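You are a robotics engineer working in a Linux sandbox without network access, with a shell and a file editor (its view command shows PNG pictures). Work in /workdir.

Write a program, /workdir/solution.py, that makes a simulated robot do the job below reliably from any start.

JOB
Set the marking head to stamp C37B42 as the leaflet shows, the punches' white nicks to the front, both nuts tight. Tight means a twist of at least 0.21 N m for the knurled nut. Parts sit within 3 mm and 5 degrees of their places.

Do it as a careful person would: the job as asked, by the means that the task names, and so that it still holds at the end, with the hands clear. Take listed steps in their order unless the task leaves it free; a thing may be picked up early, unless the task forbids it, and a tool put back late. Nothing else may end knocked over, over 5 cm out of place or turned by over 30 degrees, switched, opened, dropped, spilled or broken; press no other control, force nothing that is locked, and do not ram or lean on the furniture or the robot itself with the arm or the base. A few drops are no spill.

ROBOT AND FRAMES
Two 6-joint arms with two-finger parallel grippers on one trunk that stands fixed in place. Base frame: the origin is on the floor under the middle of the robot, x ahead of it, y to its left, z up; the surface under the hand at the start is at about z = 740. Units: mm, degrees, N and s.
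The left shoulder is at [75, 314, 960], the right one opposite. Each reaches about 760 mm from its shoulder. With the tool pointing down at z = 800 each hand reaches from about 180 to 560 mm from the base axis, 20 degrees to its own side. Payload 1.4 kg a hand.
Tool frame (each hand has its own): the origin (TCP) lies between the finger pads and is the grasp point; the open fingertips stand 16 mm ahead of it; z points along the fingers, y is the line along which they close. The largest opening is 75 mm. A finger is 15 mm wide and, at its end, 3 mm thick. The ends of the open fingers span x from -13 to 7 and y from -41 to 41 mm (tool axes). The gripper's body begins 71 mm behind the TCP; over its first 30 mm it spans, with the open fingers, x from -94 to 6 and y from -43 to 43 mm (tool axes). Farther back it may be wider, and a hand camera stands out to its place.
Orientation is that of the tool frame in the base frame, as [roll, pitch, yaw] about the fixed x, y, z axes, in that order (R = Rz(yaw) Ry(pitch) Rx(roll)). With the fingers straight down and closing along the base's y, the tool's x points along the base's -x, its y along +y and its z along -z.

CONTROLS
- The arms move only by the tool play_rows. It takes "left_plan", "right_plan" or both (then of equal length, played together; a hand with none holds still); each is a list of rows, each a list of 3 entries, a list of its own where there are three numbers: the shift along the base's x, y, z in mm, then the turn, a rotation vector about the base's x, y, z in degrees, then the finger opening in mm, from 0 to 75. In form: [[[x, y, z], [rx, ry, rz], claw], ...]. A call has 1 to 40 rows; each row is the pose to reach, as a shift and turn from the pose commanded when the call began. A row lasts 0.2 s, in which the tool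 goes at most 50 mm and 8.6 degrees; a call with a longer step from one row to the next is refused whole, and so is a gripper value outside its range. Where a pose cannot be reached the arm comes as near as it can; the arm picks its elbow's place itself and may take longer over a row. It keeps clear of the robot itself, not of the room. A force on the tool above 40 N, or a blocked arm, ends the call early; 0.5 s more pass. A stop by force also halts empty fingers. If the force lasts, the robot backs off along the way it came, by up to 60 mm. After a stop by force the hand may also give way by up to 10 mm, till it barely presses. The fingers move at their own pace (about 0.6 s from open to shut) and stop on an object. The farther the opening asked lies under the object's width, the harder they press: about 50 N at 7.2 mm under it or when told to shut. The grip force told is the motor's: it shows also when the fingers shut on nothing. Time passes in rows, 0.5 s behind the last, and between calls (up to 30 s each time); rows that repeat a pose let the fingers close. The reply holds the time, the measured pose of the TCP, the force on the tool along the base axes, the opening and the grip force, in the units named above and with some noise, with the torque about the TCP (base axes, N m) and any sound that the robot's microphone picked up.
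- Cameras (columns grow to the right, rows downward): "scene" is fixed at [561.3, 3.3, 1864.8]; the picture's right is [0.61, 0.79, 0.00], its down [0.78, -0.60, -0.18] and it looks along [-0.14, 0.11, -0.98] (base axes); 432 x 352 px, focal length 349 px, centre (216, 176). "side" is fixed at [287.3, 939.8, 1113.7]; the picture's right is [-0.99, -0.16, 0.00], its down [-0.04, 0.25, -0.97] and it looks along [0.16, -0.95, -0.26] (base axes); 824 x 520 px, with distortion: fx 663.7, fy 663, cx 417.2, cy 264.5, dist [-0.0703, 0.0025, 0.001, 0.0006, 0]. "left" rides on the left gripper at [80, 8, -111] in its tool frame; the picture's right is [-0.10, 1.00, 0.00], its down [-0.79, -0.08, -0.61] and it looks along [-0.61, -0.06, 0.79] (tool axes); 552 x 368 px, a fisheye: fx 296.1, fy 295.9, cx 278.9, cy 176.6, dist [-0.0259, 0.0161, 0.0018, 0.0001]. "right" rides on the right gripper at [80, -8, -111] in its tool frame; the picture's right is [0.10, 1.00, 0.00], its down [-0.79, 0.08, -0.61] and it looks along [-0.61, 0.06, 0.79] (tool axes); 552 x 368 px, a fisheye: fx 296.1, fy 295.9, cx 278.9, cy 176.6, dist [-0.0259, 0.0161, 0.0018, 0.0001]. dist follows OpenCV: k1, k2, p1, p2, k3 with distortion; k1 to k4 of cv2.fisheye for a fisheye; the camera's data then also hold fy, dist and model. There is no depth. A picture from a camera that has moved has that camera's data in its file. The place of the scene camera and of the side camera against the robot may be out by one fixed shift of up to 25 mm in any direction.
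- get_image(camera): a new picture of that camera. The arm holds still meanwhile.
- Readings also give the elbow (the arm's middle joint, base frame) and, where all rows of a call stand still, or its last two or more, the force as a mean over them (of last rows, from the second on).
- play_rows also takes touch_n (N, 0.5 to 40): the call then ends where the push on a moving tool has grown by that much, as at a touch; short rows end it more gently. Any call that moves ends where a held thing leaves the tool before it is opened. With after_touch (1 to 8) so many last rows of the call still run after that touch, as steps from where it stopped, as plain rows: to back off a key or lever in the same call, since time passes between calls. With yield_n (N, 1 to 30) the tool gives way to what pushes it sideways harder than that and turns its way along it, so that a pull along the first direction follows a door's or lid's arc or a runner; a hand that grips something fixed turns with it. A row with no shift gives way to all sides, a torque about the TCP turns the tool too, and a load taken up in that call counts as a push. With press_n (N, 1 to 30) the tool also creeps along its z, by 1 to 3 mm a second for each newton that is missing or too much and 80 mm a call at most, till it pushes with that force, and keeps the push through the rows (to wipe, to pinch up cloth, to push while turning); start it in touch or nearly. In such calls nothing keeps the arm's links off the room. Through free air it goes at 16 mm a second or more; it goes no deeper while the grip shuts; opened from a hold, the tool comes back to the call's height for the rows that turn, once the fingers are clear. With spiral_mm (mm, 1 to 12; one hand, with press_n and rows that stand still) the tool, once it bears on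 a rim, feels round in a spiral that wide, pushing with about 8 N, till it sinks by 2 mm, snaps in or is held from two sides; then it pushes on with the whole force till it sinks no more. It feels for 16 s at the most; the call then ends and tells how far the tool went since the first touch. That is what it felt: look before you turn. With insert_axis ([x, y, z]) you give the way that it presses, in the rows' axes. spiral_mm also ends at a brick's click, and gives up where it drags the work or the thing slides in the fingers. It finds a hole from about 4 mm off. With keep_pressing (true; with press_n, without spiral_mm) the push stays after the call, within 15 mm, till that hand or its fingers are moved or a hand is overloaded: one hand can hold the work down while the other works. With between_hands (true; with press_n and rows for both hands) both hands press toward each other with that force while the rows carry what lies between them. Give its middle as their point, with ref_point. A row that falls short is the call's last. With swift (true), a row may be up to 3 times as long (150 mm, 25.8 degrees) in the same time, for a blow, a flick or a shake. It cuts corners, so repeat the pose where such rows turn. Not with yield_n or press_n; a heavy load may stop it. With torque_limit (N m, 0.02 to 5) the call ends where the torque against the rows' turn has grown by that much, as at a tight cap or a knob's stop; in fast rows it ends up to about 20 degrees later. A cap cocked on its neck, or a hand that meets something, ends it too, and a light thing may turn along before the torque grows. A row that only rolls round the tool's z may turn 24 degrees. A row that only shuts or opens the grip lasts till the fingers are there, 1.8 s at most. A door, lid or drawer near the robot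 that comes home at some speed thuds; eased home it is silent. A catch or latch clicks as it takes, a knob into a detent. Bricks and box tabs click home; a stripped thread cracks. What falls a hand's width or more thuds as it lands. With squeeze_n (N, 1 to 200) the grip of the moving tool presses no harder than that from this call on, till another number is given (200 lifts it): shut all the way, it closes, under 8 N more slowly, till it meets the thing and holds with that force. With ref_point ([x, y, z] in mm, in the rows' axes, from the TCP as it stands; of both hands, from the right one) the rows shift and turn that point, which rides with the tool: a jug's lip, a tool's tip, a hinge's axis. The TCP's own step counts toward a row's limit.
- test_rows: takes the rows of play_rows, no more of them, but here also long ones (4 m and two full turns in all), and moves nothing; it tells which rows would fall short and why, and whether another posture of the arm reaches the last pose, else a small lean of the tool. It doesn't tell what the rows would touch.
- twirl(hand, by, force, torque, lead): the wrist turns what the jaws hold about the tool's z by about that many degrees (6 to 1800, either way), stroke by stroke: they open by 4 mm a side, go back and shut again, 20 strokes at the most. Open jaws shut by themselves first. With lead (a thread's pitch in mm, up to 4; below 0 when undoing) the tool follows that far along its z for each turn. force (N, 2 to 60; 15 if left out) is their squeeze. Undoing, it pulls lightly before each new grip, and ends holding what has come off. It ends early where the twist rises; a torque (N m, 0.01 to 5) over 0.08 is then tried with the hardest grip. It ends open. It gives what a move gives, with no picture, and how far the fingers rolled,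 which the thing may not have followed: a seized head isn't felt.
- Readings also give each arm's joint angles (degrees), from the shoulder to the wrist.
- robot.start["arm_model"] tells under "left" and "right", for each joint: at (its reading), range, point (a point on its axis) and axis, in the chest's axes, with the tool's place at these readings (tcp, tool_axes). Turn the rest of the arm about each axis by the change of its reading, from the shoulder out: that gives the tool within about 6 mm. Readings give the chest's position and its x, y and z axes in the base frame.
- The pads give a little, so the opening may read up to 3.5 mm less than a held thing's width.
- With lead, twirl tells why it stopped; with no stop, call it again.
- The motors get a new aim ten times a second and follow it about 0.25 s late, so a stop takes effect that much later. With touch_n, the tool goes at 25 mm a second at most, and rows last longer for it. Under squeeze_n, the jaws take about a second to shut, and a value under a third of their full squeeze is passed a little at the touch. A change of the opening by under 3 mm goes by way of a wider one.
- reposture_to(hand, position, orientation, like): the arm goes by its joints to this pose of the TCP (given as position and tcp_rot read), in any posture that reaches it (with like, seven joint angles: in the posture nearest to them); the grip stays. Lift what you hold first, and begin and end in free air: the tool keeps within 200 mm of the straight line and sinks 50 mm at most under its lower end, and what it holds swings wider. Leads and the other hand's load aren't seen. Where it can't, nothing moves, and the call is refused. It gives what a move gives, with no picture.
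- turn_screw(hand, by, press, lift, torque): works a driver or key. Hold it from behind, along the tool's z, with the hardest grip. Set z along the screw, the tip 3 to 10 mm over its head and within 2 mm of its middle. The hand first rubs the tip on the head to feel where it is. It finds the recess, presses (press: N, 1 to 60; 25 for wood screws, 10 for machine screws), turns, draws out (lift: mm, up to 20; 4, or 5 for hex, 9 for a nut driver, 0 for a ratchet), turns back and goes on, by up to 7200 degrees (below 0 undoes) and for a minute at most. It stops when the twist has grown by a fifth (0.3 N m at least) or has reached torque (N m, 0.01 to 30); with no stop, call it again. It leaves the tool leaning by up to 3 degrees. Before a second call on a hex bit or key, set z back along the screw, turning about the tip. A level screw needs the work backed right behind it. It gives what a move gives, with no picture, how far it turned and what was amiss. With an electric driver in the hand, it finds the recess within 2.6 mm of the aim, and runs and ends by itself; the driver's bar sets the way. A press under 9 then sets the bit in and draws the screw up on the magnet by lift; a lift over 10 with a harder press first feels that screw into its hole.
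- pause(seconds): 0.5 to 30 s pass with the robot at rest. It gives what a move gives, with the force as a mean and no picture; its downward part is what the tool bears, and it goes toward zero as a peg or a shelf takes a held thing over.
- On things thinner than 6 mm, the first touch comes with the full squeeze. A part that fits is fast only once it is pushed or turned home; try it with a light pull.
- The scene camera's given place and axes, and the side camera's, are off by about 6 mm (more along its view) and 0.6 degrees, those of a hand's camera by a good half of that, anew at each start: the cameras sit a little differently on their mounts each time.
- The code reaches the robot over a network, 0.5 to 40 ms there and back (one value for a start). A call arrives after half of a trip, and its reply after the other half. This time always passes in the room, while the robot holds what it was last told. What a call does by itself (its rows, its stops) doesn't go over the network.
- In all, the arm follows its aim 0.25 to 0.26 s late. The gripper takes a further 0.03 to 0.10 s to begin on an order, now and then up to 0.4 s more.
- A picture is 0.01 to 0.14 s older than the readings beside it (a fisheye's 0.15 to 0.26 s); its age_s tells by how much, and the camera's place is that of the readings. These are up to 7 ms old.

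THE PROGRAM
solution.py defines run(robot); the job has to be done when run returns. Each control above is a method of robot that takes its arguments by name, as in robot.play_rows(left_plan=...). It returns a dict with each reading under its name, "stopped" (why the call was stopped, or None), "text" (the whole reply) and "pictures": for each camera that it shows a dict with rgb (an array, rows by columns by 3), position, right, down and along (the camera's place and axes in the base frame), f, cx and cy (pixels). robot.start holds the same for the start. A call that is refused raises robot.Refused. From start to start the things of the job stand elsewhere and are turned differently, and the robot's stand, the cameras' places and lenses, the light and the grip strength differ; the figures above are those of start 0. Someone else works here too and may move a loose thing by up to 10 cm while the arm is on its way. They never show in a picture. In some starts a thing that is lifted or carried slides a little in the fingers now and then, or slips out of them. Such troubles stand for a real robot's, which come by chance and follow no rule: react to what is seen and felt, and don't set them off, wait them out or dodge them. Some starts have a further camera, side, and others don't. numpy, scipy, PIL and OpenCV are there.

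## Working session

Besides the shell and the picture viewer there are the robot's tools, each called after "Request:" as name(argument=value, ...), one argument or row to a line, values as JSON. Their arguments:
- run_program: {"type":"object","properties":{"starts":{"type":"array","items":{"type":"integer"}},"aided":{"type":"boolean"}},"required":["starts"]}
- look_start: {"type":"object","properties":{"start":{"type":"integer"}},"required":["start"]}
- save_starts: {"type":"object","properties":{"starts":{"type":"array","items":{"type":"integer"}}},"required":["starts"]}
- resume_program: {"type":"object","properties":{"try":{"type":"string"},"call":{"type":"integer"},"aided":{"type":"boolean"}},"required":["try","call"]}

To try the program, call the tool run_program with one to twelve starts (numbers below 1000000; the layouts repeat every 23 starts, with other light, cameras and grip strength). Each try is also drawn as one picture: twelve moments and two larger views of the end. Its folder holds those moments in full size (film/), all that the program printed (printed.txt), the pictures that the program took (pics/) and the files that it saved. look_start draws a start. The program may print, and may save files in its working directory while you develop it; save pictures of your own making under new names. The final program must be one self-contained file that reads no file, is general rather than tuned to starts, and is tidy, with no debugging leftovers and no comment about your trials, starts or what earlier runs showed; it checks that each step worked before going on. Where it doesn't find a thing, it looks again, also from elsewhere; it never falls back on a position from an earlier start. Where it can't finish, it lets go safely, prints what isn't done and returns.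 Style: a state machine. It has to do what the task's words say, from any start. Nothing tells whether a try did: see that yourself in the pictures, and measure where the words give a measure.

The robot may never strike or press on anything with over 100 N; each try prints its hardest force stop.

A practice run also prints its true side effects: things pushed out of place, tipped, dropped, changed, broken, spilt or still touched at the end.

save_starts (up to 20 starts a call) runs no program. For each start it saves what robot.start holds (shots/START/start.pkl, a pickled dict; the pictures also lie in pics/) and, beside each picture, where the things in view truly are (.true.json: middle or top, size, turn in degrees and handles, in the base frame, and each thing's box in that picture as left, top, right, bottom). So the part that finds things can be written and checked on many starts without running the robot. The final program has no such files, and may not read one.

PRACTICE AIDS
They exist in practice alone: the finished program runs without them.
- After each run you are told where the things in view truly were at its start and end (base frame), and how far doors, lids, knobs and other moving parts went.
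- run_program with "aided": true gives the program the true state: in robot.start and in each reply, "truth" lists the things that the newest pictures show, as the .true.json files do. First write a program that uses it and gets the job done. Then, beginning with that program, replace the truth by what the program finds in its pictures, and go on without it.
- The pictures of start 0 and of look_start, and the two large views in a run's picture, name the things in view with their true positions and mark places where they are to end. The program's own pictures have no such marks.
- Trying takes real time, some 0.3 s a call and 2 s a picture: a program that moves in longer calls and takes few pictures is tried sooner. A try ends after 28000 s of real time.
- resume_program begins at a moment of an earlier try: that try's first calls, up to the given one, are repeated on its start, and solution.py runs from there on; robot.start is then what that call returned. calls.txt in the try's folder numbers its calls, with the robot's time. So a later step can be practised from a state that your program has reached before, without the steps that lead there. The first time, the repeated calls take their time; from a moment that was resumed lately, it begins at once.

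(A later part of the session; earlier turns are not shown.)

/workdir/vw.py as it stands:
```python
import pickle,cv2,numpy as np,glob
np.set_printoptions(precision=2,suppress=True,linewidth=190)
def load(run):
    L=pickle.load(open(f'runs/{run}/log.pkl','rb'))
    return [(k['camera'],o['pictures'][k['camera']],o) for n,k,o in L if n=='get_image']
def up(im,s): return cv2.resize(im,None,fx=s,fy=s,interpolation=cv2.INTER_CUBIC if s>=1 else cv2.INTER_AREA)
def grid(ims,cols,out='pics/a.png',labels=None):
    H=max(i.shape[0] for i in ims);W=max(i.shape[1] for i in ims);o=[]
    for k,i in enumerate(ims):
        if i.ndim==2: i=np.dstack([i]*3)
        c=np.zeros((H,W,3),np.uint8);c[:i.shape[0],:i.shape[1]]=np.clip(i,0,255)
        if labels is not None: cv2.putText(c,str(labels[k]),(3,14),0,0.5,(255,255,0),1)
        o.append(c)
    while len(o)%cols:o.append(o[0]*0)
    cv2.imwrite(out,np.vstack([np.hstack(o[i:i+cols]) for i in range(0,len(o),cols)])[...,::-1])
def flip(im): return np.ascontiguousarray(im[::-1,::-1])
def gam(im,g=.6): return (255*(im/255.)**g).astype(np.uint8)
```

Request:
run_program(
  starts=[70,71,72,73,74,75,76,77,78,79,80,81],
)

```text
start 70: the program ran to its end; ended at 1198 s after 702 calls; force stops 0; side effects: none; picture: runs/029_start70/film.png
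truly, at the start (base frame, mm): letter c punch middle [556.0, 246.0, 770.0], turned -76.0 degrees; figure three punch middle [596.0, 298.0, 770.0], turned -76.0 degrees; figure seven punch middle [527.0, 363.0, 770.0], turned -76.0 degrees; letter b punch middle [546.0, 285.0, 770.0], turned -76.0 degrees; figure four punch middle [606.0, 259.0, 770.0], turned -76.0 degrees; figure two punch middle [587.0, 336.0, 770.0], turned -76.0 degrees; stripper plate middle [587.0, -274.0, 758.0], turned -89.0 degrees; buffer sleeve middle [400.0, -331.0, 748.0], turned -73.0 degrees; buffer sleeve middle [489.0, -121.0, 748.0], turned 62.0 degrees; knurled nut middle [423.0, -269.0, 747.0], turned 51.0 degrees; knurled nut middle [496.0, -240.0, 747.0], turned -66.0 degrees; figure eight punch middle [536.0, 324.0, 770.0], turned -76.0 degrees; figure one punch middle [577.0, 375.0, 770.0], turned -76.0 degrees; type block middle [571.0, 291.0, 750.0], turned -76.0 degrees
truly, at the end (base frame, mm): letter c punch middle [505.0, -49.0, 808.0], turned -91.0 degrees; figure three punch middle [505.0, -29.0, 808.0], turned -90.0 degrees; figure seven punch middle [505.0, -10.0, 808.0], turned -90.0 degrees; letter b punch middle [505.0, 10.0, 808.0], turned -90.0 degrees; figure four punch middle [505.0, 30.0, 808.0], turned -90.0 degrees; figure two punch middle [505.0, 49.0, 808.0], turned -90.0 degrees; stripper plate middle [506.0, 0.0, 826.0], turned -90.0 degrees; buffer sleeve middle [505.0, -81.0, 814.0], turned -66.0 degrees; buffer sleeve middle [505.0, 82.0, 814.0], turned 61.0 degrees; knurled nut middle [505.0, -82.0, 837.0], turned -37.0 degrees; knurled nut middle [505.0, 82.0, 837.0], turned -32.0 degrees; figure eight punch middle [536.0, 324.0, 770.0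], turned -76.0 degrees; figure one punch middle [577.0, 375.0, 770.0], turned -76.0 degrees; type block middle [571.0, 291.0, 750.0], turned -76.0 degrees
Setback: the right arm cannot reach.
The head is set to C37B42, and both nuts are tight.

start 71: the program ran to its end; ended at 1209 s after 614 calls; force stops 0; side effects: none; picture: runs/029_start71/film.png
truly, at the start (base frame, mm): letter c punch middle [410.0, 302.0, 770.0], turned -114.0 degrees; figure three punch middle [474.0, 317.0, 770.0], turned -114.0 degrees; figure seven punch middle [459.0, 412.0, 770.0], turned -114.0 degrees; letter b punch middle [427.0, 339.0, 770.0], turned -114.0 degrees; figure four punch middle [458.0, 281.0, 770.0], turned -114.0 degrees; figure two punch middle [490.0, 354.0, 770.0], turned -114.0 degrees; stripper plate middle [578.0, -97.0, 758.0], turned -85.0 degrees; buffer sleeve middle [404.0, 90.0, 748.0], turned -169.0 degrees; buffer sleeve middle [426.0, -34.0, 748.0], turned 23.0 degrees; knurled nut middle [409.0, -207.0, 747.0], turned -55.0 degrees; knurled nut middle [478.0, -284.0, 747.0], turned -113.0 degrees; letter h punch middle [394.0, 265.0, 770.0], turned -114.0 degrees; figure five punch middle [442.0, 244.0, 770.0], turned -114.0 degrees; figure eight punch middle [443.0, 375.0, 770.0], turned -114.0 degrees; type block middle [450.0, 328.0, 750.0], turned -114.0 degrees; figure one punch middle [507.0, 391.0, 770.0], turned -114.0 degrees
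truly, at the end (base frame, mm): letter c punch middle [505.0, 51.0, 808.0], turned -91.0 degrees; figure three punch middle [505.0, 71.0, 808.0], turned -90.0 degrees; figure seven punch middle [505.0, 91.0, 808.0], turned -90.0 degrees; letter b punch middle [505.0, 110.0, 808.0], turned -90.0 degrees; figure four punch middle [505.0, 130.0, 808.0], turned -89.0 degrees; figure two punch middle [505.0, 149.0, 808.0], turned -90.0 degrees; stripper plate middle [505.0, 99.0, 826.0], turned -90.0 degrees; buffer sleeve middle [506.0, 18.0, 814.0], turned -179.0 degrees; buffer sleeve middle [505.0, 182.0, 814.0], turned 66.0 degrees; knurled nut middle [505.0, 182.0, 837.0], turned 13.0 degrees; knurled nut middle [505.0, 18.0, 837.0], turned -73.0 degrees; letter h punch middle [394.0, 265.0, 770.0], turned -114.0 degrees; figure eight punch middle [443.0, 375.0, 770.0], turned -114.0 degrees; type block middle [450.0, 328.0, 750.0], turned -114.0 degrees; figure five punch middle [442.0, 244.0, 770.0], turned -114.0 degrees; figure one punch middle [506.0, 391.0, 770.0], turned -114.0 degrees
Setback: the sleeve is not where it was.
The head is set to C37B42, and both nuts are tight.

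start 72: the program ran to its end; ended at 1237 s after 646 calls; force stops 0; side effects: none; picture: runs/029_start72/film.png
truly, at the start (base frame, mm): letter c punch middle [475.0, 237.0, 770.0], turned -84.0 degrees; figure three punch middle [522.0, 283.0, 770.0], turned -84.0 degrees; figure seven punch middle [462.0, 357.0, 770.0], turned -84.0 degrees; letter b punch middle [471.0, 277.0, 770.0], turned -84.0 degrees; figure four punch middle [527.0, 243.0, 770.0], turned -84.0 degrees; figure two punch middle [518.0, 323.0, 770.0], turned -84.0 degrees; stripper plate middle [611.0, -180.0, 758.0], turned -75.0 degrees; buffer sleeve middle [730.0, -309.0, 748.0], turned 129.0 degrees; buffer sleeve middle [375.0, 60.0, 748.0], turned 55.0 degrees; knurled nut middle [432.0, -160.0, 747.0], turned -126.0 degrees; knurled nut middle [398.0, -230.0, 747.0], turned 15.0 degrees; figure eight punch middle [466.0, 317.0, 770.0], turned -84.0 degrees; figure one punch middle [514.0, 362.0, 770.0], turned -84.0 degrees; type block middle [496.0, 280.0, 750.0], turned -84.0 degrees
truly, at the end (base frame, mm): letter c punch middle [505.0, -49.0, 808.0], turned -90.0 degrees; figure three punch middle [505.0, -29.0, 808.0], turned -90.0 degrees; figure seven punch middle [505.0, -10.0, 808.0], turned -90.0 degrees; letter b punch middle [505.0, 10.0, 808.0], turned -90.0 degrees; figure four punch middle [505.0, 29.0, 808.0], turned -90.0 degrees; figure two punch middle [505.0, 49.0, 808.0], turned -90.0 degrees; stripper plate middle [505.0, -1.0, 826.0], turned -90.0 degrees; buffer sleeve middle [505.0, 82.0, 814.0], turned 86.0 degrees; knurled nut middle [505.0, 82.0, 837.0], turned -86.0 degrees; knurled nut middle [505.0, -82.0, 837.0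], turned 39.0 degrees; figure eight punch middle [466.0, 317.0, 770.0], turned -84.0 degrees; figure one punch middle [514.0, 362.0, 770.0], turned -84.0 degrees; type block middle [496.0, 280.0, 750.0], turned -84.0 degrees; letter h punch middle [479.0, 198.0, 770.0], turned -84.0 degrees; figure five punch middle [531.0, 203.0, 770.0], turned -84.0 degrees
The head is set to C37B42, and both nuts are tight.

start 73: the program ran to its end; ended at 1258 s after 650 calls; force stops 0; side effects: none; picture: runs/029_start73/film.png
truly, at the start (base frame, mm): letter c punch middle [460.0, 206.0, 770.0], turned -53.0 degrees; figure three punch middle [477.0, 270.0, 770.0], turned -53.0 degrees; figure seven punch middle [387.0, 302.0, 770.0], turned -53.0 degrees; letter b punch middle [436.0, 238.0, 770.0], turned -53.0 degrees; figure four punch middle [501.0, 238.0, 770.0], turned -53.0 degrees; figure two punch middle [453.0, 302.0, 770.0], turned -53.0 degrees; stripper plate middle [608.0, -268.0, 758.0], turned -87.0 degrees; buffer sleeve middle [610.0, 173.0, 748.0], turned 41.0 degrees; buffer sleeve middle [676.0, 25.0, 748.0], turned 162.0 degrees; knurled nut middle [488.0, -158.0, 747.0], turned -85.0 degrees; knurled nut middle [490.0, -319.0, 747.0], turned -58.0 degrees; figure one punch middle [429.0, 333.0, 770.0], turned -53.0 degrees; figure eight punch middle [412.0, 270.0, 770.0], turned -53.0 degrees; type block middle [457.0, 254.0, 750.0], turned -53.0 degrees; plate rest middle [608.0, -268.0, 747.0], turned -87.0 degrees; letter h punch middle [484.0, 175.0, 770.0], turned -53.0 degrees
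truly, at the end (base frame, mm): letter c punch middle [505.0, -49.0, 808.0], turned -90.0 degrees; figure three punch middle [505.0, -29.0, 808.0], turned -90.0 degrees; figure seven punch middle [505.0, -9.0, 808.0], turned -90.0 degrees; letter b punch middle [505.0, 10.0, 808.0], turned -90.0 degrees; figure four punch middle [505.0, 30.0, 808.0], turned -90.0 degrees; figure two punch middle [505.0, 49.0, 808.0], turned -90.0 degrees; stripper plate middle [505.0, 0.0, 826.0], turned -90.0 degrees; buffer sleeve middle [505.0, 82.0, 814.0], turned 23.0 degrees; buffer sleeve middle [504.0, -82.0, 814.0], turned 122.0 degrees; knurled nut middle [505.0, 82.0, 837.0], turned -7.0 degrees; knurled nut middle [505.0, -82.0, 837.0], turned -31.0 degrees; figure one punch middle [429.0, 333.0, 770.0], turned -53.0 degrees; figure eight punch middle [411.0, 270.0, 770.0], turned -53.0 degrees; type block middle [456.0, 254.0, 750.0], turned -53.0 degrees; letter h punch middle [484.0, 175.0, 770.0], turned -53.0 degrees; figure five punch middle [526.0, 206.0, 770.0], turned -53.0 degrees
The head is set to C37B42, and both nuts are tight.

start 74: the program ran to its end; ended at 1129 s after 568 calls; force stops 0; side effects: none; picture: runs/029_start74/film.png
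truly, at the start (base frame, mm): letter c punch middle [488.0, 144.0, 770.0], turned -83.0 degrees; figure three punch middle [535.0, 189.0, 770.0], turned -83.0 degrees; figure seven punch middle [474.0, 263.0, 770.0], turned -83.0 degrees; letter b punch middle [484.0, 183.0, 770.0], turned -83.0 degrees; figure four punch middle [540.0, 150.0, 770.0], turned -83.0 degrees; figure two punch middle [531.0, 229.0, 770.0], turned -83.0 degrees; stripper plate middle [645.0, -310.0, 758.0], turned -98.0 degrees; buffer sleeve middle [586.0, 40.0, 748.0], turned 56.0 degrees; buffer sleeve middle [621.0, -137.0, 748.0], turned 110.0 degrees; knurled nut middle [508.0, -368.0, 747.0], turned -99.0 degrees; knurled nut middle [388.0, -409.0, 747.0], turned -103.0 degrees; figure eight punch middle [479.0, 223.0, 770.0], turned -83.0 degrees; figure one punch middle [526.0, 269.0, 770.0], turned -83.0 degrees; plate rest middle [645.0, -310.0, 747.0], turned -98.0 degrees; type block middle [510.0, 186.0, 750.0], turned -83.0 degrees; letter h punch middle [493.0, 104.0, 770.0], turned -83.0 degrees
truly, at the end (base frame, mm): letter c punch middle [505.0, -149.0, 808.0], turned -90.0 degrees; figure three punch middle [505.0, -129.0, 808.0], turned -90.0 degrees; figure seven punch middle [505.0, -110.0, 808.0], turned -90.0 degrees; letter b punch middle [505.0, -90.0, 808.0], turned -90.0 degrees; figure four punch middle [505.0, -71.0, 808.0], turned -90.0 degrees; figure two punch middle [505.0, -51.0, 808.0], turned -90.0 degrees; stripper plate middle [504.0, -101.0, 826.0], turned -90.0 degrees; buffer sleeve middle [504.0, -18.0, 814.0], turned 47.0 degrees; buffer sleeve middle [505.0, -182.0, 814.0], turned 76.0 degrees; knurled nut middle [505.0, -18.0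, 837.0], turned -55.0 degrees; knurled nut middle [505.0, -182.0, 837.0], turned -53.0 degrees; figure eight punch middle [479.0, 223.0, 770.0], turned -83.0 degrees; figure one punch middle [526.0, 269.0, 770.0], turned -83.0 degrees; type block middle [509.0, 186.0, 750.0], turned -83.0 degrees
The head is set to C37B42, and both nuts are tight.

start 75: the program ran to its end; ended at 1460 s after 695 calls; force stops 0; side effects: none; picture: runs/029_start75/film.png
truly, at the start (base frame, mm): letter c punch middle [516.0, 119.0, 770.0], turned -87.0 degrees; figure three punch middle [566.0, 161.0, 770.0], turned -87.0 degrees; figure seven punch middle [510.0, 239.0, 770.0], turned -87.0 degrees; letter b punch middle [514.0, 159.0, 770.0], turned -87.0 degrees; figure four punch middle [568.0, 121.0, 770.0], turned -87.0 degrees; figure two punch middle [564.0, 201.0, 770.0], turned -87.0 degrees; stripper plate middle [618.0, -311.0, 758.0], turned -64.0 degrees; buffer sleeve middle [476.0, -382.0, 748.0], turned 45.0 degrees; buffer sleeve middle [583.0, -97.0, 748.0], turned -116.0 degrees; knurled nut middle [492.0, -228.0, 747.0], turned -59.0 degrees; knurled nut middle [417.0, -319.0, 747.0], turned 100.0 degrees; figure eight punch middle [512.0, 199.0, 770.0], turned -87.0 degrees; figure one punch middle [562.0, 241.0, 770.0], turned -87.0 degrees
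truly, at the end (base frame, mm): letter c punch middle [505.0, -99.0, 808.0], turned -90.0 degrees; figure three punch middle [505.0, -79.0, 808.0], turned -90.0 degrees; figure seven punch middle [505.0, -60.0, 808.0], turned -90.0 degrees; letter b punch middle [505.0, -40.0, 808.0], turned -90.0 degrees; figure four punch middle [505.0, -20.0, 808.0], turned -90.0 degrees; figure two punch middle [505.0, -1.0, 808.0], turned -90.0 degrees; stripper plate middle [505.0, -51.0, 826.0], turned -90.0 degrees; buffer sleeve middle [505.0, -132.0, 814.0], turned 57.0 degrees; buffer sleeve middle [505.0, 32.0, 814.0], turned -63.0 degrees; knurled nut middle [505.0, 32.0, 837.0], turned -35.0 degrees; knurled nut middle [505.0, -132.0, 837.0], turned 130.0 degrees; figure eight punch middle [512.0, 199.0, 770.0], turned -87.0 degrees; figure one punch middle [562.0, 241.0, 770.0], turned -87.0 degrees
Setback: the right arm stopped: stopped in row 1 (right hand): the held thing left the tool; the commanded pose is now the measured one.
The head is set to C37B42, and both nuts are tight.

start 76: the program ran to its end; ended at 1188 s after 616 calls; force stops 0; side effects: none; picture: runs/029_start76/film.png
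truly, at the start (base frame, mm): letter c punch middle [527.0, 235.0, 770.0], turned -76.0 degrees; figure three punch middle [568.0, 286.0, 770.0], turned -76.0 degrees; figure seven punch middle [498.0, 351.0, 770.0], turned -76.0 degrees; letter b punch middle [518.0, 274.0, 770.0], turned -76.0 degrees; figure four punch middle [578.0, 248.0, 770.0], turned -76.0 degrees; figure two punch middle [558.0, 325.0, 770.0], turned -76.0 degrees; stripper plate middle [583.0, -206.0, 758.0], turned -98.0 degrees; buffer sleeve middle [444.0, -215.0, 748.0], turned -106.0 degrees; buffer sleeve middle [474.0, -81.0, 748.0], turned -83.0 degrees; knurled nut middle [494.0, -273.0, 747.0], turned -122.0 degrees; knurled nut middle [417.0, -265.0, 747.0], turned 102.0 degrees; figure eight punch middle [508.0, 312.0, 770.0], turned -76.0 degrees; figure one punch middle [549.0, 364.0, 770.0], turned -76.0 degrees; type block middle [543.0, 280.0, 750.0], turned -76.0 degrees
truly, at the end (base frame, mm): letter c punch middle [505.0, 1.0, 808.0], turned -90.0 degrees; figure three punch middle [505.0, 21.0, 808.0], turned -90.0 degrees; figure seven punch middle [505.0, 40.0, 808.0], turned -90.0 degrees; letter b punch middle [505.0, 60.0, 808.0], turned -90.0 degrees; figure four punch middle [505.0, 80.0, 808.0], turned -90.0 degrees; figure two punch middle [505.0, 99.0, 808.0], turned -91.0 degrees; stripper plate middle [505.0, 49.0, 826.0], turned -90.0 degrees; buffer sleeve middle [505.0, 132.0, 814.0], turned -45.0 degrees; buffer sleeve middle [505.0, -32.0, 814.0], turned -91.0 degrees; knurled nut middle [505.0, -32.0, 837.0], turned -86.0 degrees; knurled nut middle [505.0, 132.0, 837.0], turned -169.0 degrees; figure eight punch middle [508.0, 312.0, 770.0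], turned -76.0 degrees; figure one punch middle [549.0, 364.0, 770.0], turned -76.0 degrees; type block middle [543.0, 280.0, 750.0], turned -76.0 degrees; letter h punch middle [537.0, 196.0, 770.0], turned -76.0 degrees
The head is set to C37B42, and both nuts are tight.

start 77: the program ran to its end; ended at 1216 s after 638 calls; force stops 0; side effects: none; picture: runs/029_start77/film.png
truly, at the start (base frame, mm): letter c punch middle [423.0, 207.0, 770.0], turned -94.0 degrees; figure three punch middle [478.0, 243.0, 770.0], turned -94.0 degrees; figure seven punch middle [431.0, 326.0, 770.0], turned -94.0 degrees; letter b punch middle [426.0, 247.0, 770.0], turned -94.0 degrees; figure four punch middle [475.0, 203.0, 770.0], turned -94.0 degrees; figure two punch middle [480.0, 283.0, 770.0], turned -94.0 degrees; stripper plate middle [606.0, -214.0, 758.0], turned -71.0 degrees; buffer sleeve middle [402.0, -4.0, 748.0], turned 25.0 degrees; buffer sleeve middle [585.0, 99.0, 748.0], turned -108.0 degrees; knurled nut middle [362.0, -271.0, 747.0], turned 167.0 degrees; knurled nut middle [606.0, -371.0, 747.0], turned -67.0 degrees; figure eight punch middle [428.0, 287.0, 770.0], turned -94.0 degrees; figure one punch middle [483.0, 323.0, 770.0], turned -94.0 degrees; letter h punch middle [421.0, 167.0, 770.0], turned -94.0 degrees; type block middle [452.0, 245.0, 750.0], turned -94.0 degrees; figure five punch middle [473.0, 163.0, 770.0], turned -94.0 degrees
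truly, at the end (base frame, mm): letter c punch middle [505.0, -49.0, 808.0], turned -90.0 degrees; figure three punch middle [505.0, -29.0, 808.0], turned -90.0 degrees; figure seven punch middle [505.0, -9.0, 808.0], turned -90.0 degrees; letter b punch middle [505.0, 10.0, 808.0], turned -90.0 degrees; figure four punch middle [505.0, 30.0, 808.0], turned -90.0 degrees; figure two punch middle [505.0, 49.0, 808.0], turned -90.0 degrees; stripper plate middle [505.0, -1.0, 826.0], turned -90.0 degrees; buffer sleeve middle [505.0, -82.0, 814.0], turned -6.0 degrees; buffer sleeve middle [505.0, 82.0, 814.0], turned -126.0 degrees; knurled nut middle [505.0, 82.0, 837.0], turned -134.0 degrees; knurled nut middle [505.0, -82.0, 837.0], turned -41.0 degrees; figure eight punch middle [428.0, 287.0, 770.0], turned -94.0 degrees; figure one punch middle [483.0, 323.0, 770.0], turned -94.0 degrees; type block middle [452.0, 245.0, 750.0], turned -94.0 degrees; letter h punch middle [421.0, 167.0, 770.0], turned -94.0 degrees; figure five punch middle [472.0, 163.0, 770.0], turned -94.0 degrees
The head is set to C37B42, and both nuts are tight.

start 78: the program ran to its end; ended at 1207 s after 607 calls; force stops 0; side effects: none; picture: runs/029_start78/film.png
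truly, at the start (base frame, mm): letter c punch middle [464.0, 218.0, 770.0], turned -54.0 degrees; figure three punch middle [483.0, 281.0, 770.0], turned -54.0 degrees; figure seven punch middle [394.0, 316.0, 770.0], turned -54.0 degrees; letter b punch middle [440.0, 251.0, 770.0], turned -54.0 degrees; figure four punch middle [506.0, 248.0, 770.0], turned -54.0 degrees; figure two punch middle [459.0, 313.0, 770.0], turned -54.0 degrees; stripper plate middle [600.0, -235.0, 758.0], turned -96.0 degrees; buffer sleeve middle [643.0, -61.0, 748.0], turned -61.0 degrees; buffer sleeve middle [708.0, -144.0, 748.0], turned 12.0 degrees; knurled nut middle [358.0, -72.0, 747.0], turned 89.0 degrees; knurled nut middle [399.0, -301.0, 747.0], turned 77.0 degrees; figure one punch middle [436.0, 346.0, 770.0], turned -54.0 degrees; figure eight punch middle [417.0, 283.0, 770.0], turned -54.0 degrees; type block middle [461.0, 266.0, 750.0], turned -54.0 degrees; letter h punch middle [487.0, 186.0, 770.0], turned -54.0 degrees; figure five punch middle [529.0, 216.0, 770.0], turned -54.0 degrees
truly, at the end (base frame, mm): letter c punch middle [505.0, 1.0, 808.0], turned -90.0 degrees; figure three punch middle [505.0, 21.0, 808.0], turned -90.0 degrees; figure seven punch middle [505.0, 41.0, 808.0], turned -90.0 degrees; letter b punch middle [505.0, 60.0, 808.0], turned -90.0 degrees; figure four punch middle [505.0, 80.0, 808.0], turned -90.0 degrees; figure two punch middle [505.0, 99.0, 808.0], turned -90.0 degrees; stripper plate middle [504.0, 49.0, 826.0], turned -90.0 degrees; buffer sleeve middle [505.0, -31.0, 814.0], turned -46.0 degrees; buffer sleeve middle [504.0, 132.0, 814.0], turned 79.0 degrees; knurled nut middle [505.0, 132.0, 837.0],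 turned 128.0 degrees; knurled nut middle [505.0, -32.0, 837.0], turned 96.0 degrees; figure eight punch middle [417.0, 283.0, 770.0], turned -54.0 degrees; figure one punch middle [436.0, 346.0, 770.0], turned -54.0 degrees; type block middle [461.0, 266.0, 750.0], turned -54.0 degrees; letter h punch middle [487.0, 186.0, 770.0], turned -54.0 degrees; figure five punch middle [529.0, 216.0, 770.0], turned -54.0 degrees
The head is set to C37B42, and both nuts are tight.

start 79: the program ran to its end; ended at 1137 s after 567 calls; force stops 0; side effects: none; picture: runs/029_start79/film.png
truly, at the start (base frame, mm): letter c punch middle [501.0, 129.0, 770.0], turned -67.0 degrees; figure three punch middle [533.0, 186.0, 770.0], turned -67.0 degrees; figure seven punch middle [455.0, 239.0, 770.0], turned -67.0 degrees; letter b punch middle [485.0, 166.0, 770.0], turned -67.0 degrees; figure four punch middle [549.0, 149.0, 770.0], turned -67.0 degrees; figure two punch middle [518.0, 223.0, 770.0], turned -67.0 degrees; stripper plate middle [611.0, -332.0, 758.0], turned -119.0 degrees; buffer sleeve middle [370.0, -62.0, 748.0], turned 73.0 degrees; buffer sleeve middle [324.0, -164.0, 748.0], turned -82.0 degrees; knurled nut middle [375.0, -280.0, 747.0], turned -76.0 degrees; knurled nut middle [438.0, -473.0, 747.0], turned -155.0 degrees; figure one punch middle [502.0, 259.0, 770.0], turned -67.0 degrees; figure eight punch middle [470.0, 202.0, 770.0], turned -67.0 degrees; plate rest middle [611.0, -332.0, 747.0], turned -119.0 degrees; type block middle [509.0, 176.0, 750.0], turned -67.0 degrees
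truly, at the end (base frame, mm): letter c punch middle [505.0, -149.0, 808.0], turned -90.0 degrees; figure three punch middle [505.0, -129.0, 808.0], turned -90.0 degrees; figure seven punch middle [505.0, -109.0, 808.0], turned -90.0 degrees; letter b punch middle [505.0, -90.0, 808.0], turned -90.0 degrees; figure four punch middle [505.0, -70.0, 808.0], turned -90.0 degrees; figure two punch middle [505.0, -51.0, 808.0], turned -90.0 degrees; stripper plate middle [505.0, -101.0, 826.0], turned -90.0 degrees; buffer sleeve middle [505.0, -17.0, 814.0], turned 87.0 degrees; buffer sleeve middle [505.0, -182.0, 814.0], turned -123.0 degrees; knurled nut middle [505.0, -18.0, 837.0], turned -43.0 degrees; knurled nut middle [505.0, -182.0, 837.0], turned -95.0 degrees; figure eight punch middle [470.0, 202.0, 770.0], turned -67.0 degrees; figure one punch middle [502.0, 259.0, 770.0], turned -67.0 degrees; type block middle [509.0, 175.0, 750.0], turned -67.0 degrees
The head is set to C37B42, and both nuts are tight.

start 80: the program ran to its end; ended at 1088 s after 558 calls; force stops 0; side effects: none; picture: runs/029_start80/film.png
truly, at the start (base frame, mm): letter c punch middle [437.0, 154.0, 770.0], turned -83.0 degrees; figure three punch middle [483.0, 200.0, 770.0], turned -83.0 degrees; figure seven punch middle [421.0, 273.0, 770.0], turned -83.0 degrees; letter b punch middle [432.0, 194.0, 770.0], turned -83.0 degrees; figure four punch middle [488.0, 161.0, 770.0], turned -83.0 degrees; figure two punch middle [478.0, 240.0, 770.0], turned -83.0 degrees; stripper plate middle [615.0, -212.0, 758.0], turned -89.0 degrees; buffer sleeve middle [562.0, 199.0, 748.0], turned -125.0 degrees; buffer sleeve middle [649.0, -60.0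, 748.0], turned 54.0 degrees; knurled nut middle [462.0, -282.0, 747.0], turned -4.0 degrees; knurled nut middle [509.0, -360.0, 747.0], turned 77.0 degrees; figure one punch middle [473.0, 280.0, 770.0], turned -83.0 degrees; figure eight punch middle [426.0, 233.0, 770.0], turned -83.0 degrees; letter h punch middle [442.0, 114.0, 770.0], turned -83.0 degrees; figure five punch middle [493.0, 121.0, 770.0], turned -83.0 degrees; plate rest middle [615.0, -212.0, 747.0], turned -89.0 degrees
truly, at the end (base frame, mm): letter c punch middle [505.0, -49.0, 808.0], turned -90.0 degrees; figure three punch middle [505.0, -29.0, 808.0], turned -90.0 degrees; figure seven punch middle [505.0, -9.0, 808.0], turned -90.0 degrees; letter b punch middle [505.0, 10.0, 808.0], turned -90.0 degrees; figure four punch middle [505.0, 29.0, 808.0], turned -90.0 degrees; figure two punch middle [505.0, 49.0, 808.0], turned -90.0 degrees; stripper plate middle [504.0, -1.0, 826.0], turned -90.0 degrees; buffer sleeve middle [505.0, 83.0, 814.0], turned -126.0 degrees; buffer sleeve middle [506.0, -82.0, 814.0], turned 53.0 degrees; knurled nut middle [505.0, 82.0, 837.0], turned 38.0 degrees; knurled nut middle [505.0, -82.0, 837.0], turned 122.0 degrees; figure eight punch middle [426.0, 233.0, 770.0], turned -83.0 degrees; figure one punch middle [473.0, 280.0, 770.0], turned -83.0 degrees; type block middle [457.0, 197.0, 750.0], turned -83.0 degrees; letter h punch middle [442.0, 114.0, 770.0], turned -83.0 degrees; figure five punch middle [493.0, 121.0, 770.0], turned -83.0 degrees
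The head is set to C37B42, and both nuts are tight.

start 81: the program ran to its end; ended at 1212 s after 627 calls; force stops 0; side effects: none; picture: runs/029_start81/film.png
truly, at the start (base frame, mm): letter c punch middle [401.0, 188.0, 770.0], turned -105.0 degrees; figure three punch middle [462.0, 213.0, 770.0], turned -105.0 degrees; figure seven punch middle [432.0, 304.0, 770.0], turned -105.0 degrees; letter b punch middle [412.0, 227.0, 770.0], turned -105.0 degrees; figure four punch middle [452.0, 175.0, 770.0], turned -105.0 degrees; figure two punch middle [472.0, 252.0, 770.0], turned -105.0 degrees; stripper plate middle [601.0, -279.0, 758.0], turned -84.0 degrees; buffer sleeve middle [599.0, 17.0, 748.0], turned -81.0 degrees; buffer sleeve middle [402.0, -395.0, 748.0], turned -89.0 degrees; knurled nut middle [506.0, -191.0, 747.0], turned -108.0 degrees; knurled nut middle [530.0, -441.0, 747.0], turned 51.0 degrees; figure eight punch middle [422.0, 265.0, 770.0], turned -105.0 degrees; figure one punch middle [483.0, 291.0, 770.0], turned -105.0 degrees; type block middle [437.0, 220.0, 750.0], turned -105.0 degrees; letter h punch middle [391.0, 149.0, 770.0], turned -105.0 degrees; figure five punch middle [441.0, 136.0, 770.0], turned -105.0 degrees
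truly, at the end (base frame, mm): letter c punch middle [505.0, -49.0, 808.0], turned -90.0 degrees; figure three punch middle [505.0, -29.0, 808.0], turned -90.0 degrees; figure seven punch middle [505.0, -9.0, 808.0], turned -90.0 degrees; letter b punch middle [505.0, 10.0, 808.0], turned -90.0 degrees; figure four punch middle [505.0, 30.0, 808.0], turned -89.0 degrees; figure two punch middle [505.0, 49.0, 808.0], turned -90.0 degrees; stripper plate middle [504.0, -1.0, 826.0], turned -90.0 degrees; buffer sleeve middle [505.0, -82.0, 814.0], turned -91.0 degrees; buffer sleeve middle [505.0, 83.0, 814.0], turned -6.0 degrees; knurled nut middle [505.0, 82.0, 837.0], turned -45.0 degrees; knurled nut middle [505.0, -82.0, 837.0], turned 93.0 degrees; figure eight punch middle [422.0, 265.0, 770.0], turned -105.0 degrees; figure one punch middle [482.0, 291.0, 770.0], turned -105.0 degrees; letter h punch middle [391.0, 149.0, 770.0], turned -105.0 degrees; type block middle [437.0, 220.0, 750.0], turned -105.0 degrees; figure five punch middle [441.0, 136.0, 770.0], turned -105.0 degrees
The head is set to C37B42, and both nuts are tight.
```

View /workdir/runs/029_start72/film.png

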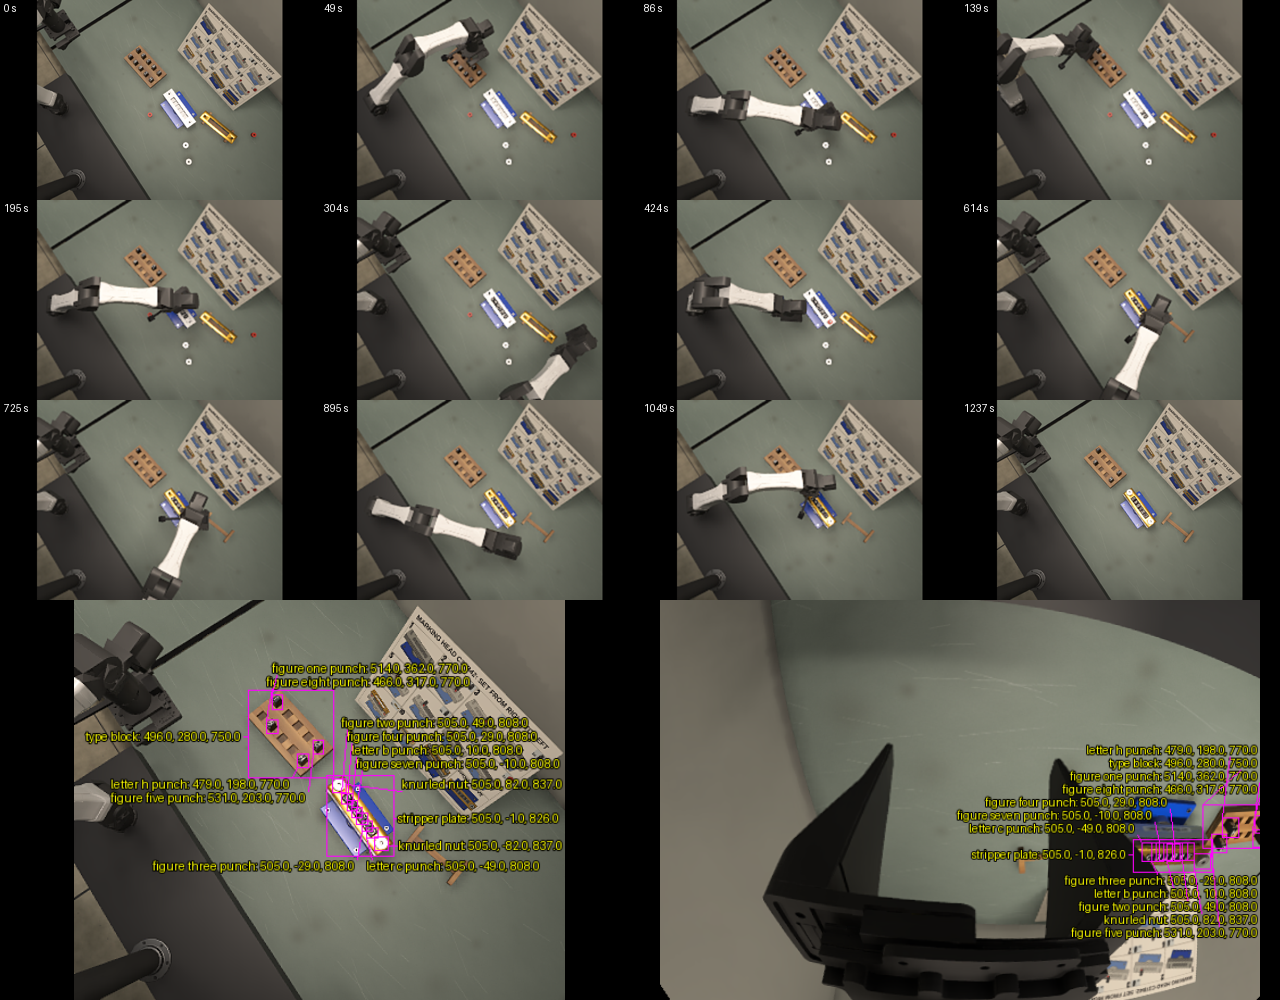

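```bash
cd /workdir; ls runs/029_start72 runs/029_start72/film; ls runs/029_start72/pics | grep png | tail -32 | tr '\n' ' '; echo; head -3 runs/029_start70/calls.txt | cut -c1-300; grep -n -B3 -A2 "left the tool" runs/029_start75/calls.txt | cut -c1-250; ls pics
```

```text
runs/029_start72:
calls.txt
film
film.png
pics
printed.txt
solution.py

runs/029_start72/film:
00_0s.png
01_49s.png
02_86s.png
03_139s.png
04_195s.png
05_304s.png
06_424s.png
07_614s.png
08_725s.png
09_895s.png
10_1049s.png
11_1237s.png
446_right.png 454_right.png 461_right.png 469_right.png 476_right.png 491_right.png 506_right.png 523_left.png 529_left.png 535_left.png 538_left.png 542_left.png 545_left.png 550_left.png 553_left.png 562_left.png 569_left.png 577_left.png 584_left.png 591_left.png 598_left.png 606_left.png 613_left.png 620_left.png 627_left.png 636_left.png 643_left.png 650_left.png 657_left.png 669_left.png 684_left.png 698_left.png 
1 1.0 s pause
2 1.1 s get_image
3 2.2 s pause
a.png
b.png
c.png
```

```bash
cd /workdir && ls runs/029_start72/pics | grep png | sed -n 50,75p | tr '\n' ' '; echo; ls runs/029_start75/pics | grep png | tr '\n' ' ' | sed 's/.png//g;s/_right/r/g;s/_left/l/g'; echo; ls runs/029_start70/pics | grep png | tr '\n' ' '| sed 's/.png//g;s/_right/r/g;s/_left/l/g'; python -c "
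from vw import *
import glob
fs=sorted(glob.glob('runs/029_start72/pics/*.png'))
sel=[f for f in fs if 295<int(f.split('/')[-1][:3])<385][::2][:7]+['runs/029_start72/pics/550_left.png','runs/026_start32/v/336.png']
grid([gam(cv2.imread(f)[...,::-1][::-1,::-1],.8) for f in sel],3,'pics/a.png',labels=[f[-13:] for f in sel])"
```

```text
255_right.png 258_right.png 266_right.png 272_left.png 276_left.png 282_left.png 288_left.png 295_left.png 301_right.png 305_right.png 309_right.png 316_right.png 319_right.png 323_right.png 328_right.png 338_right.png 343_right.png 347_right.png 351_right.png 357_right.png 361_right.png 365_right.png 369_right.png 379_right.png 387_right.png 395_right.png 
000l 000r 000_scene 000_side 002l 004r 010_scene 015r 020r 027l 032l 037l 042l 049r 056r 068l 073l 078l 083l 088l 093l 100l 111l 116l 122r 128l 133l 140l 150l 155l 161r 165r 170r 176r 181r 185r 191r 197l 201l 208l 213l 220l 224l 228l 235l 240l 246l 251l 256l 262l 268l 275l 280l 284l 290l 293l 300l 304l 308l 315l 318l 322l 325l 331l 337r 341r 345r 351r 355r 363r 367r 378r 389l 393l 397l 404l 408l 420l 425r 429r 435r 439r 446r 450r 454r 460r 464r 474r 482r 489r 496r 504r 512r 519r 527r 535r 555r 571r 578r 585r 588r 598l 606l 615l 622l 629l 636l 644l 652l 659l 667l 674l 682l 689l 696l 703l 716l 730l 743l 
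000l 000r 000_scene 000_side 002l 004r 010_scene 015r 020r 027l 032l 037l 042l 047l 052l 060l 066l 074l 079l 084l 092l 098l 105l 110l 115l 122l 125l 132l 137l 141l 149l 153l 160l 165l 172l 179l 183l 189l 194l 202l 208l 213l 219l 225r 229r 234r 240r 243r 251r 255r 260r 264r 271r 274r 281r 287l 292r 297r 301r 307r 310r 315r 318r 328r 332r 336r 343r 346r 350r 353r 363r 371r 378r 386r 393r 402r 409r 417r 424r 432r 439r 452r 468r 487r 513r 517r 525r 529r 541l 556l 571l 587l 601l 616l 632l 647l 663l 677l 692l 707l 722l 738l 754l 
```

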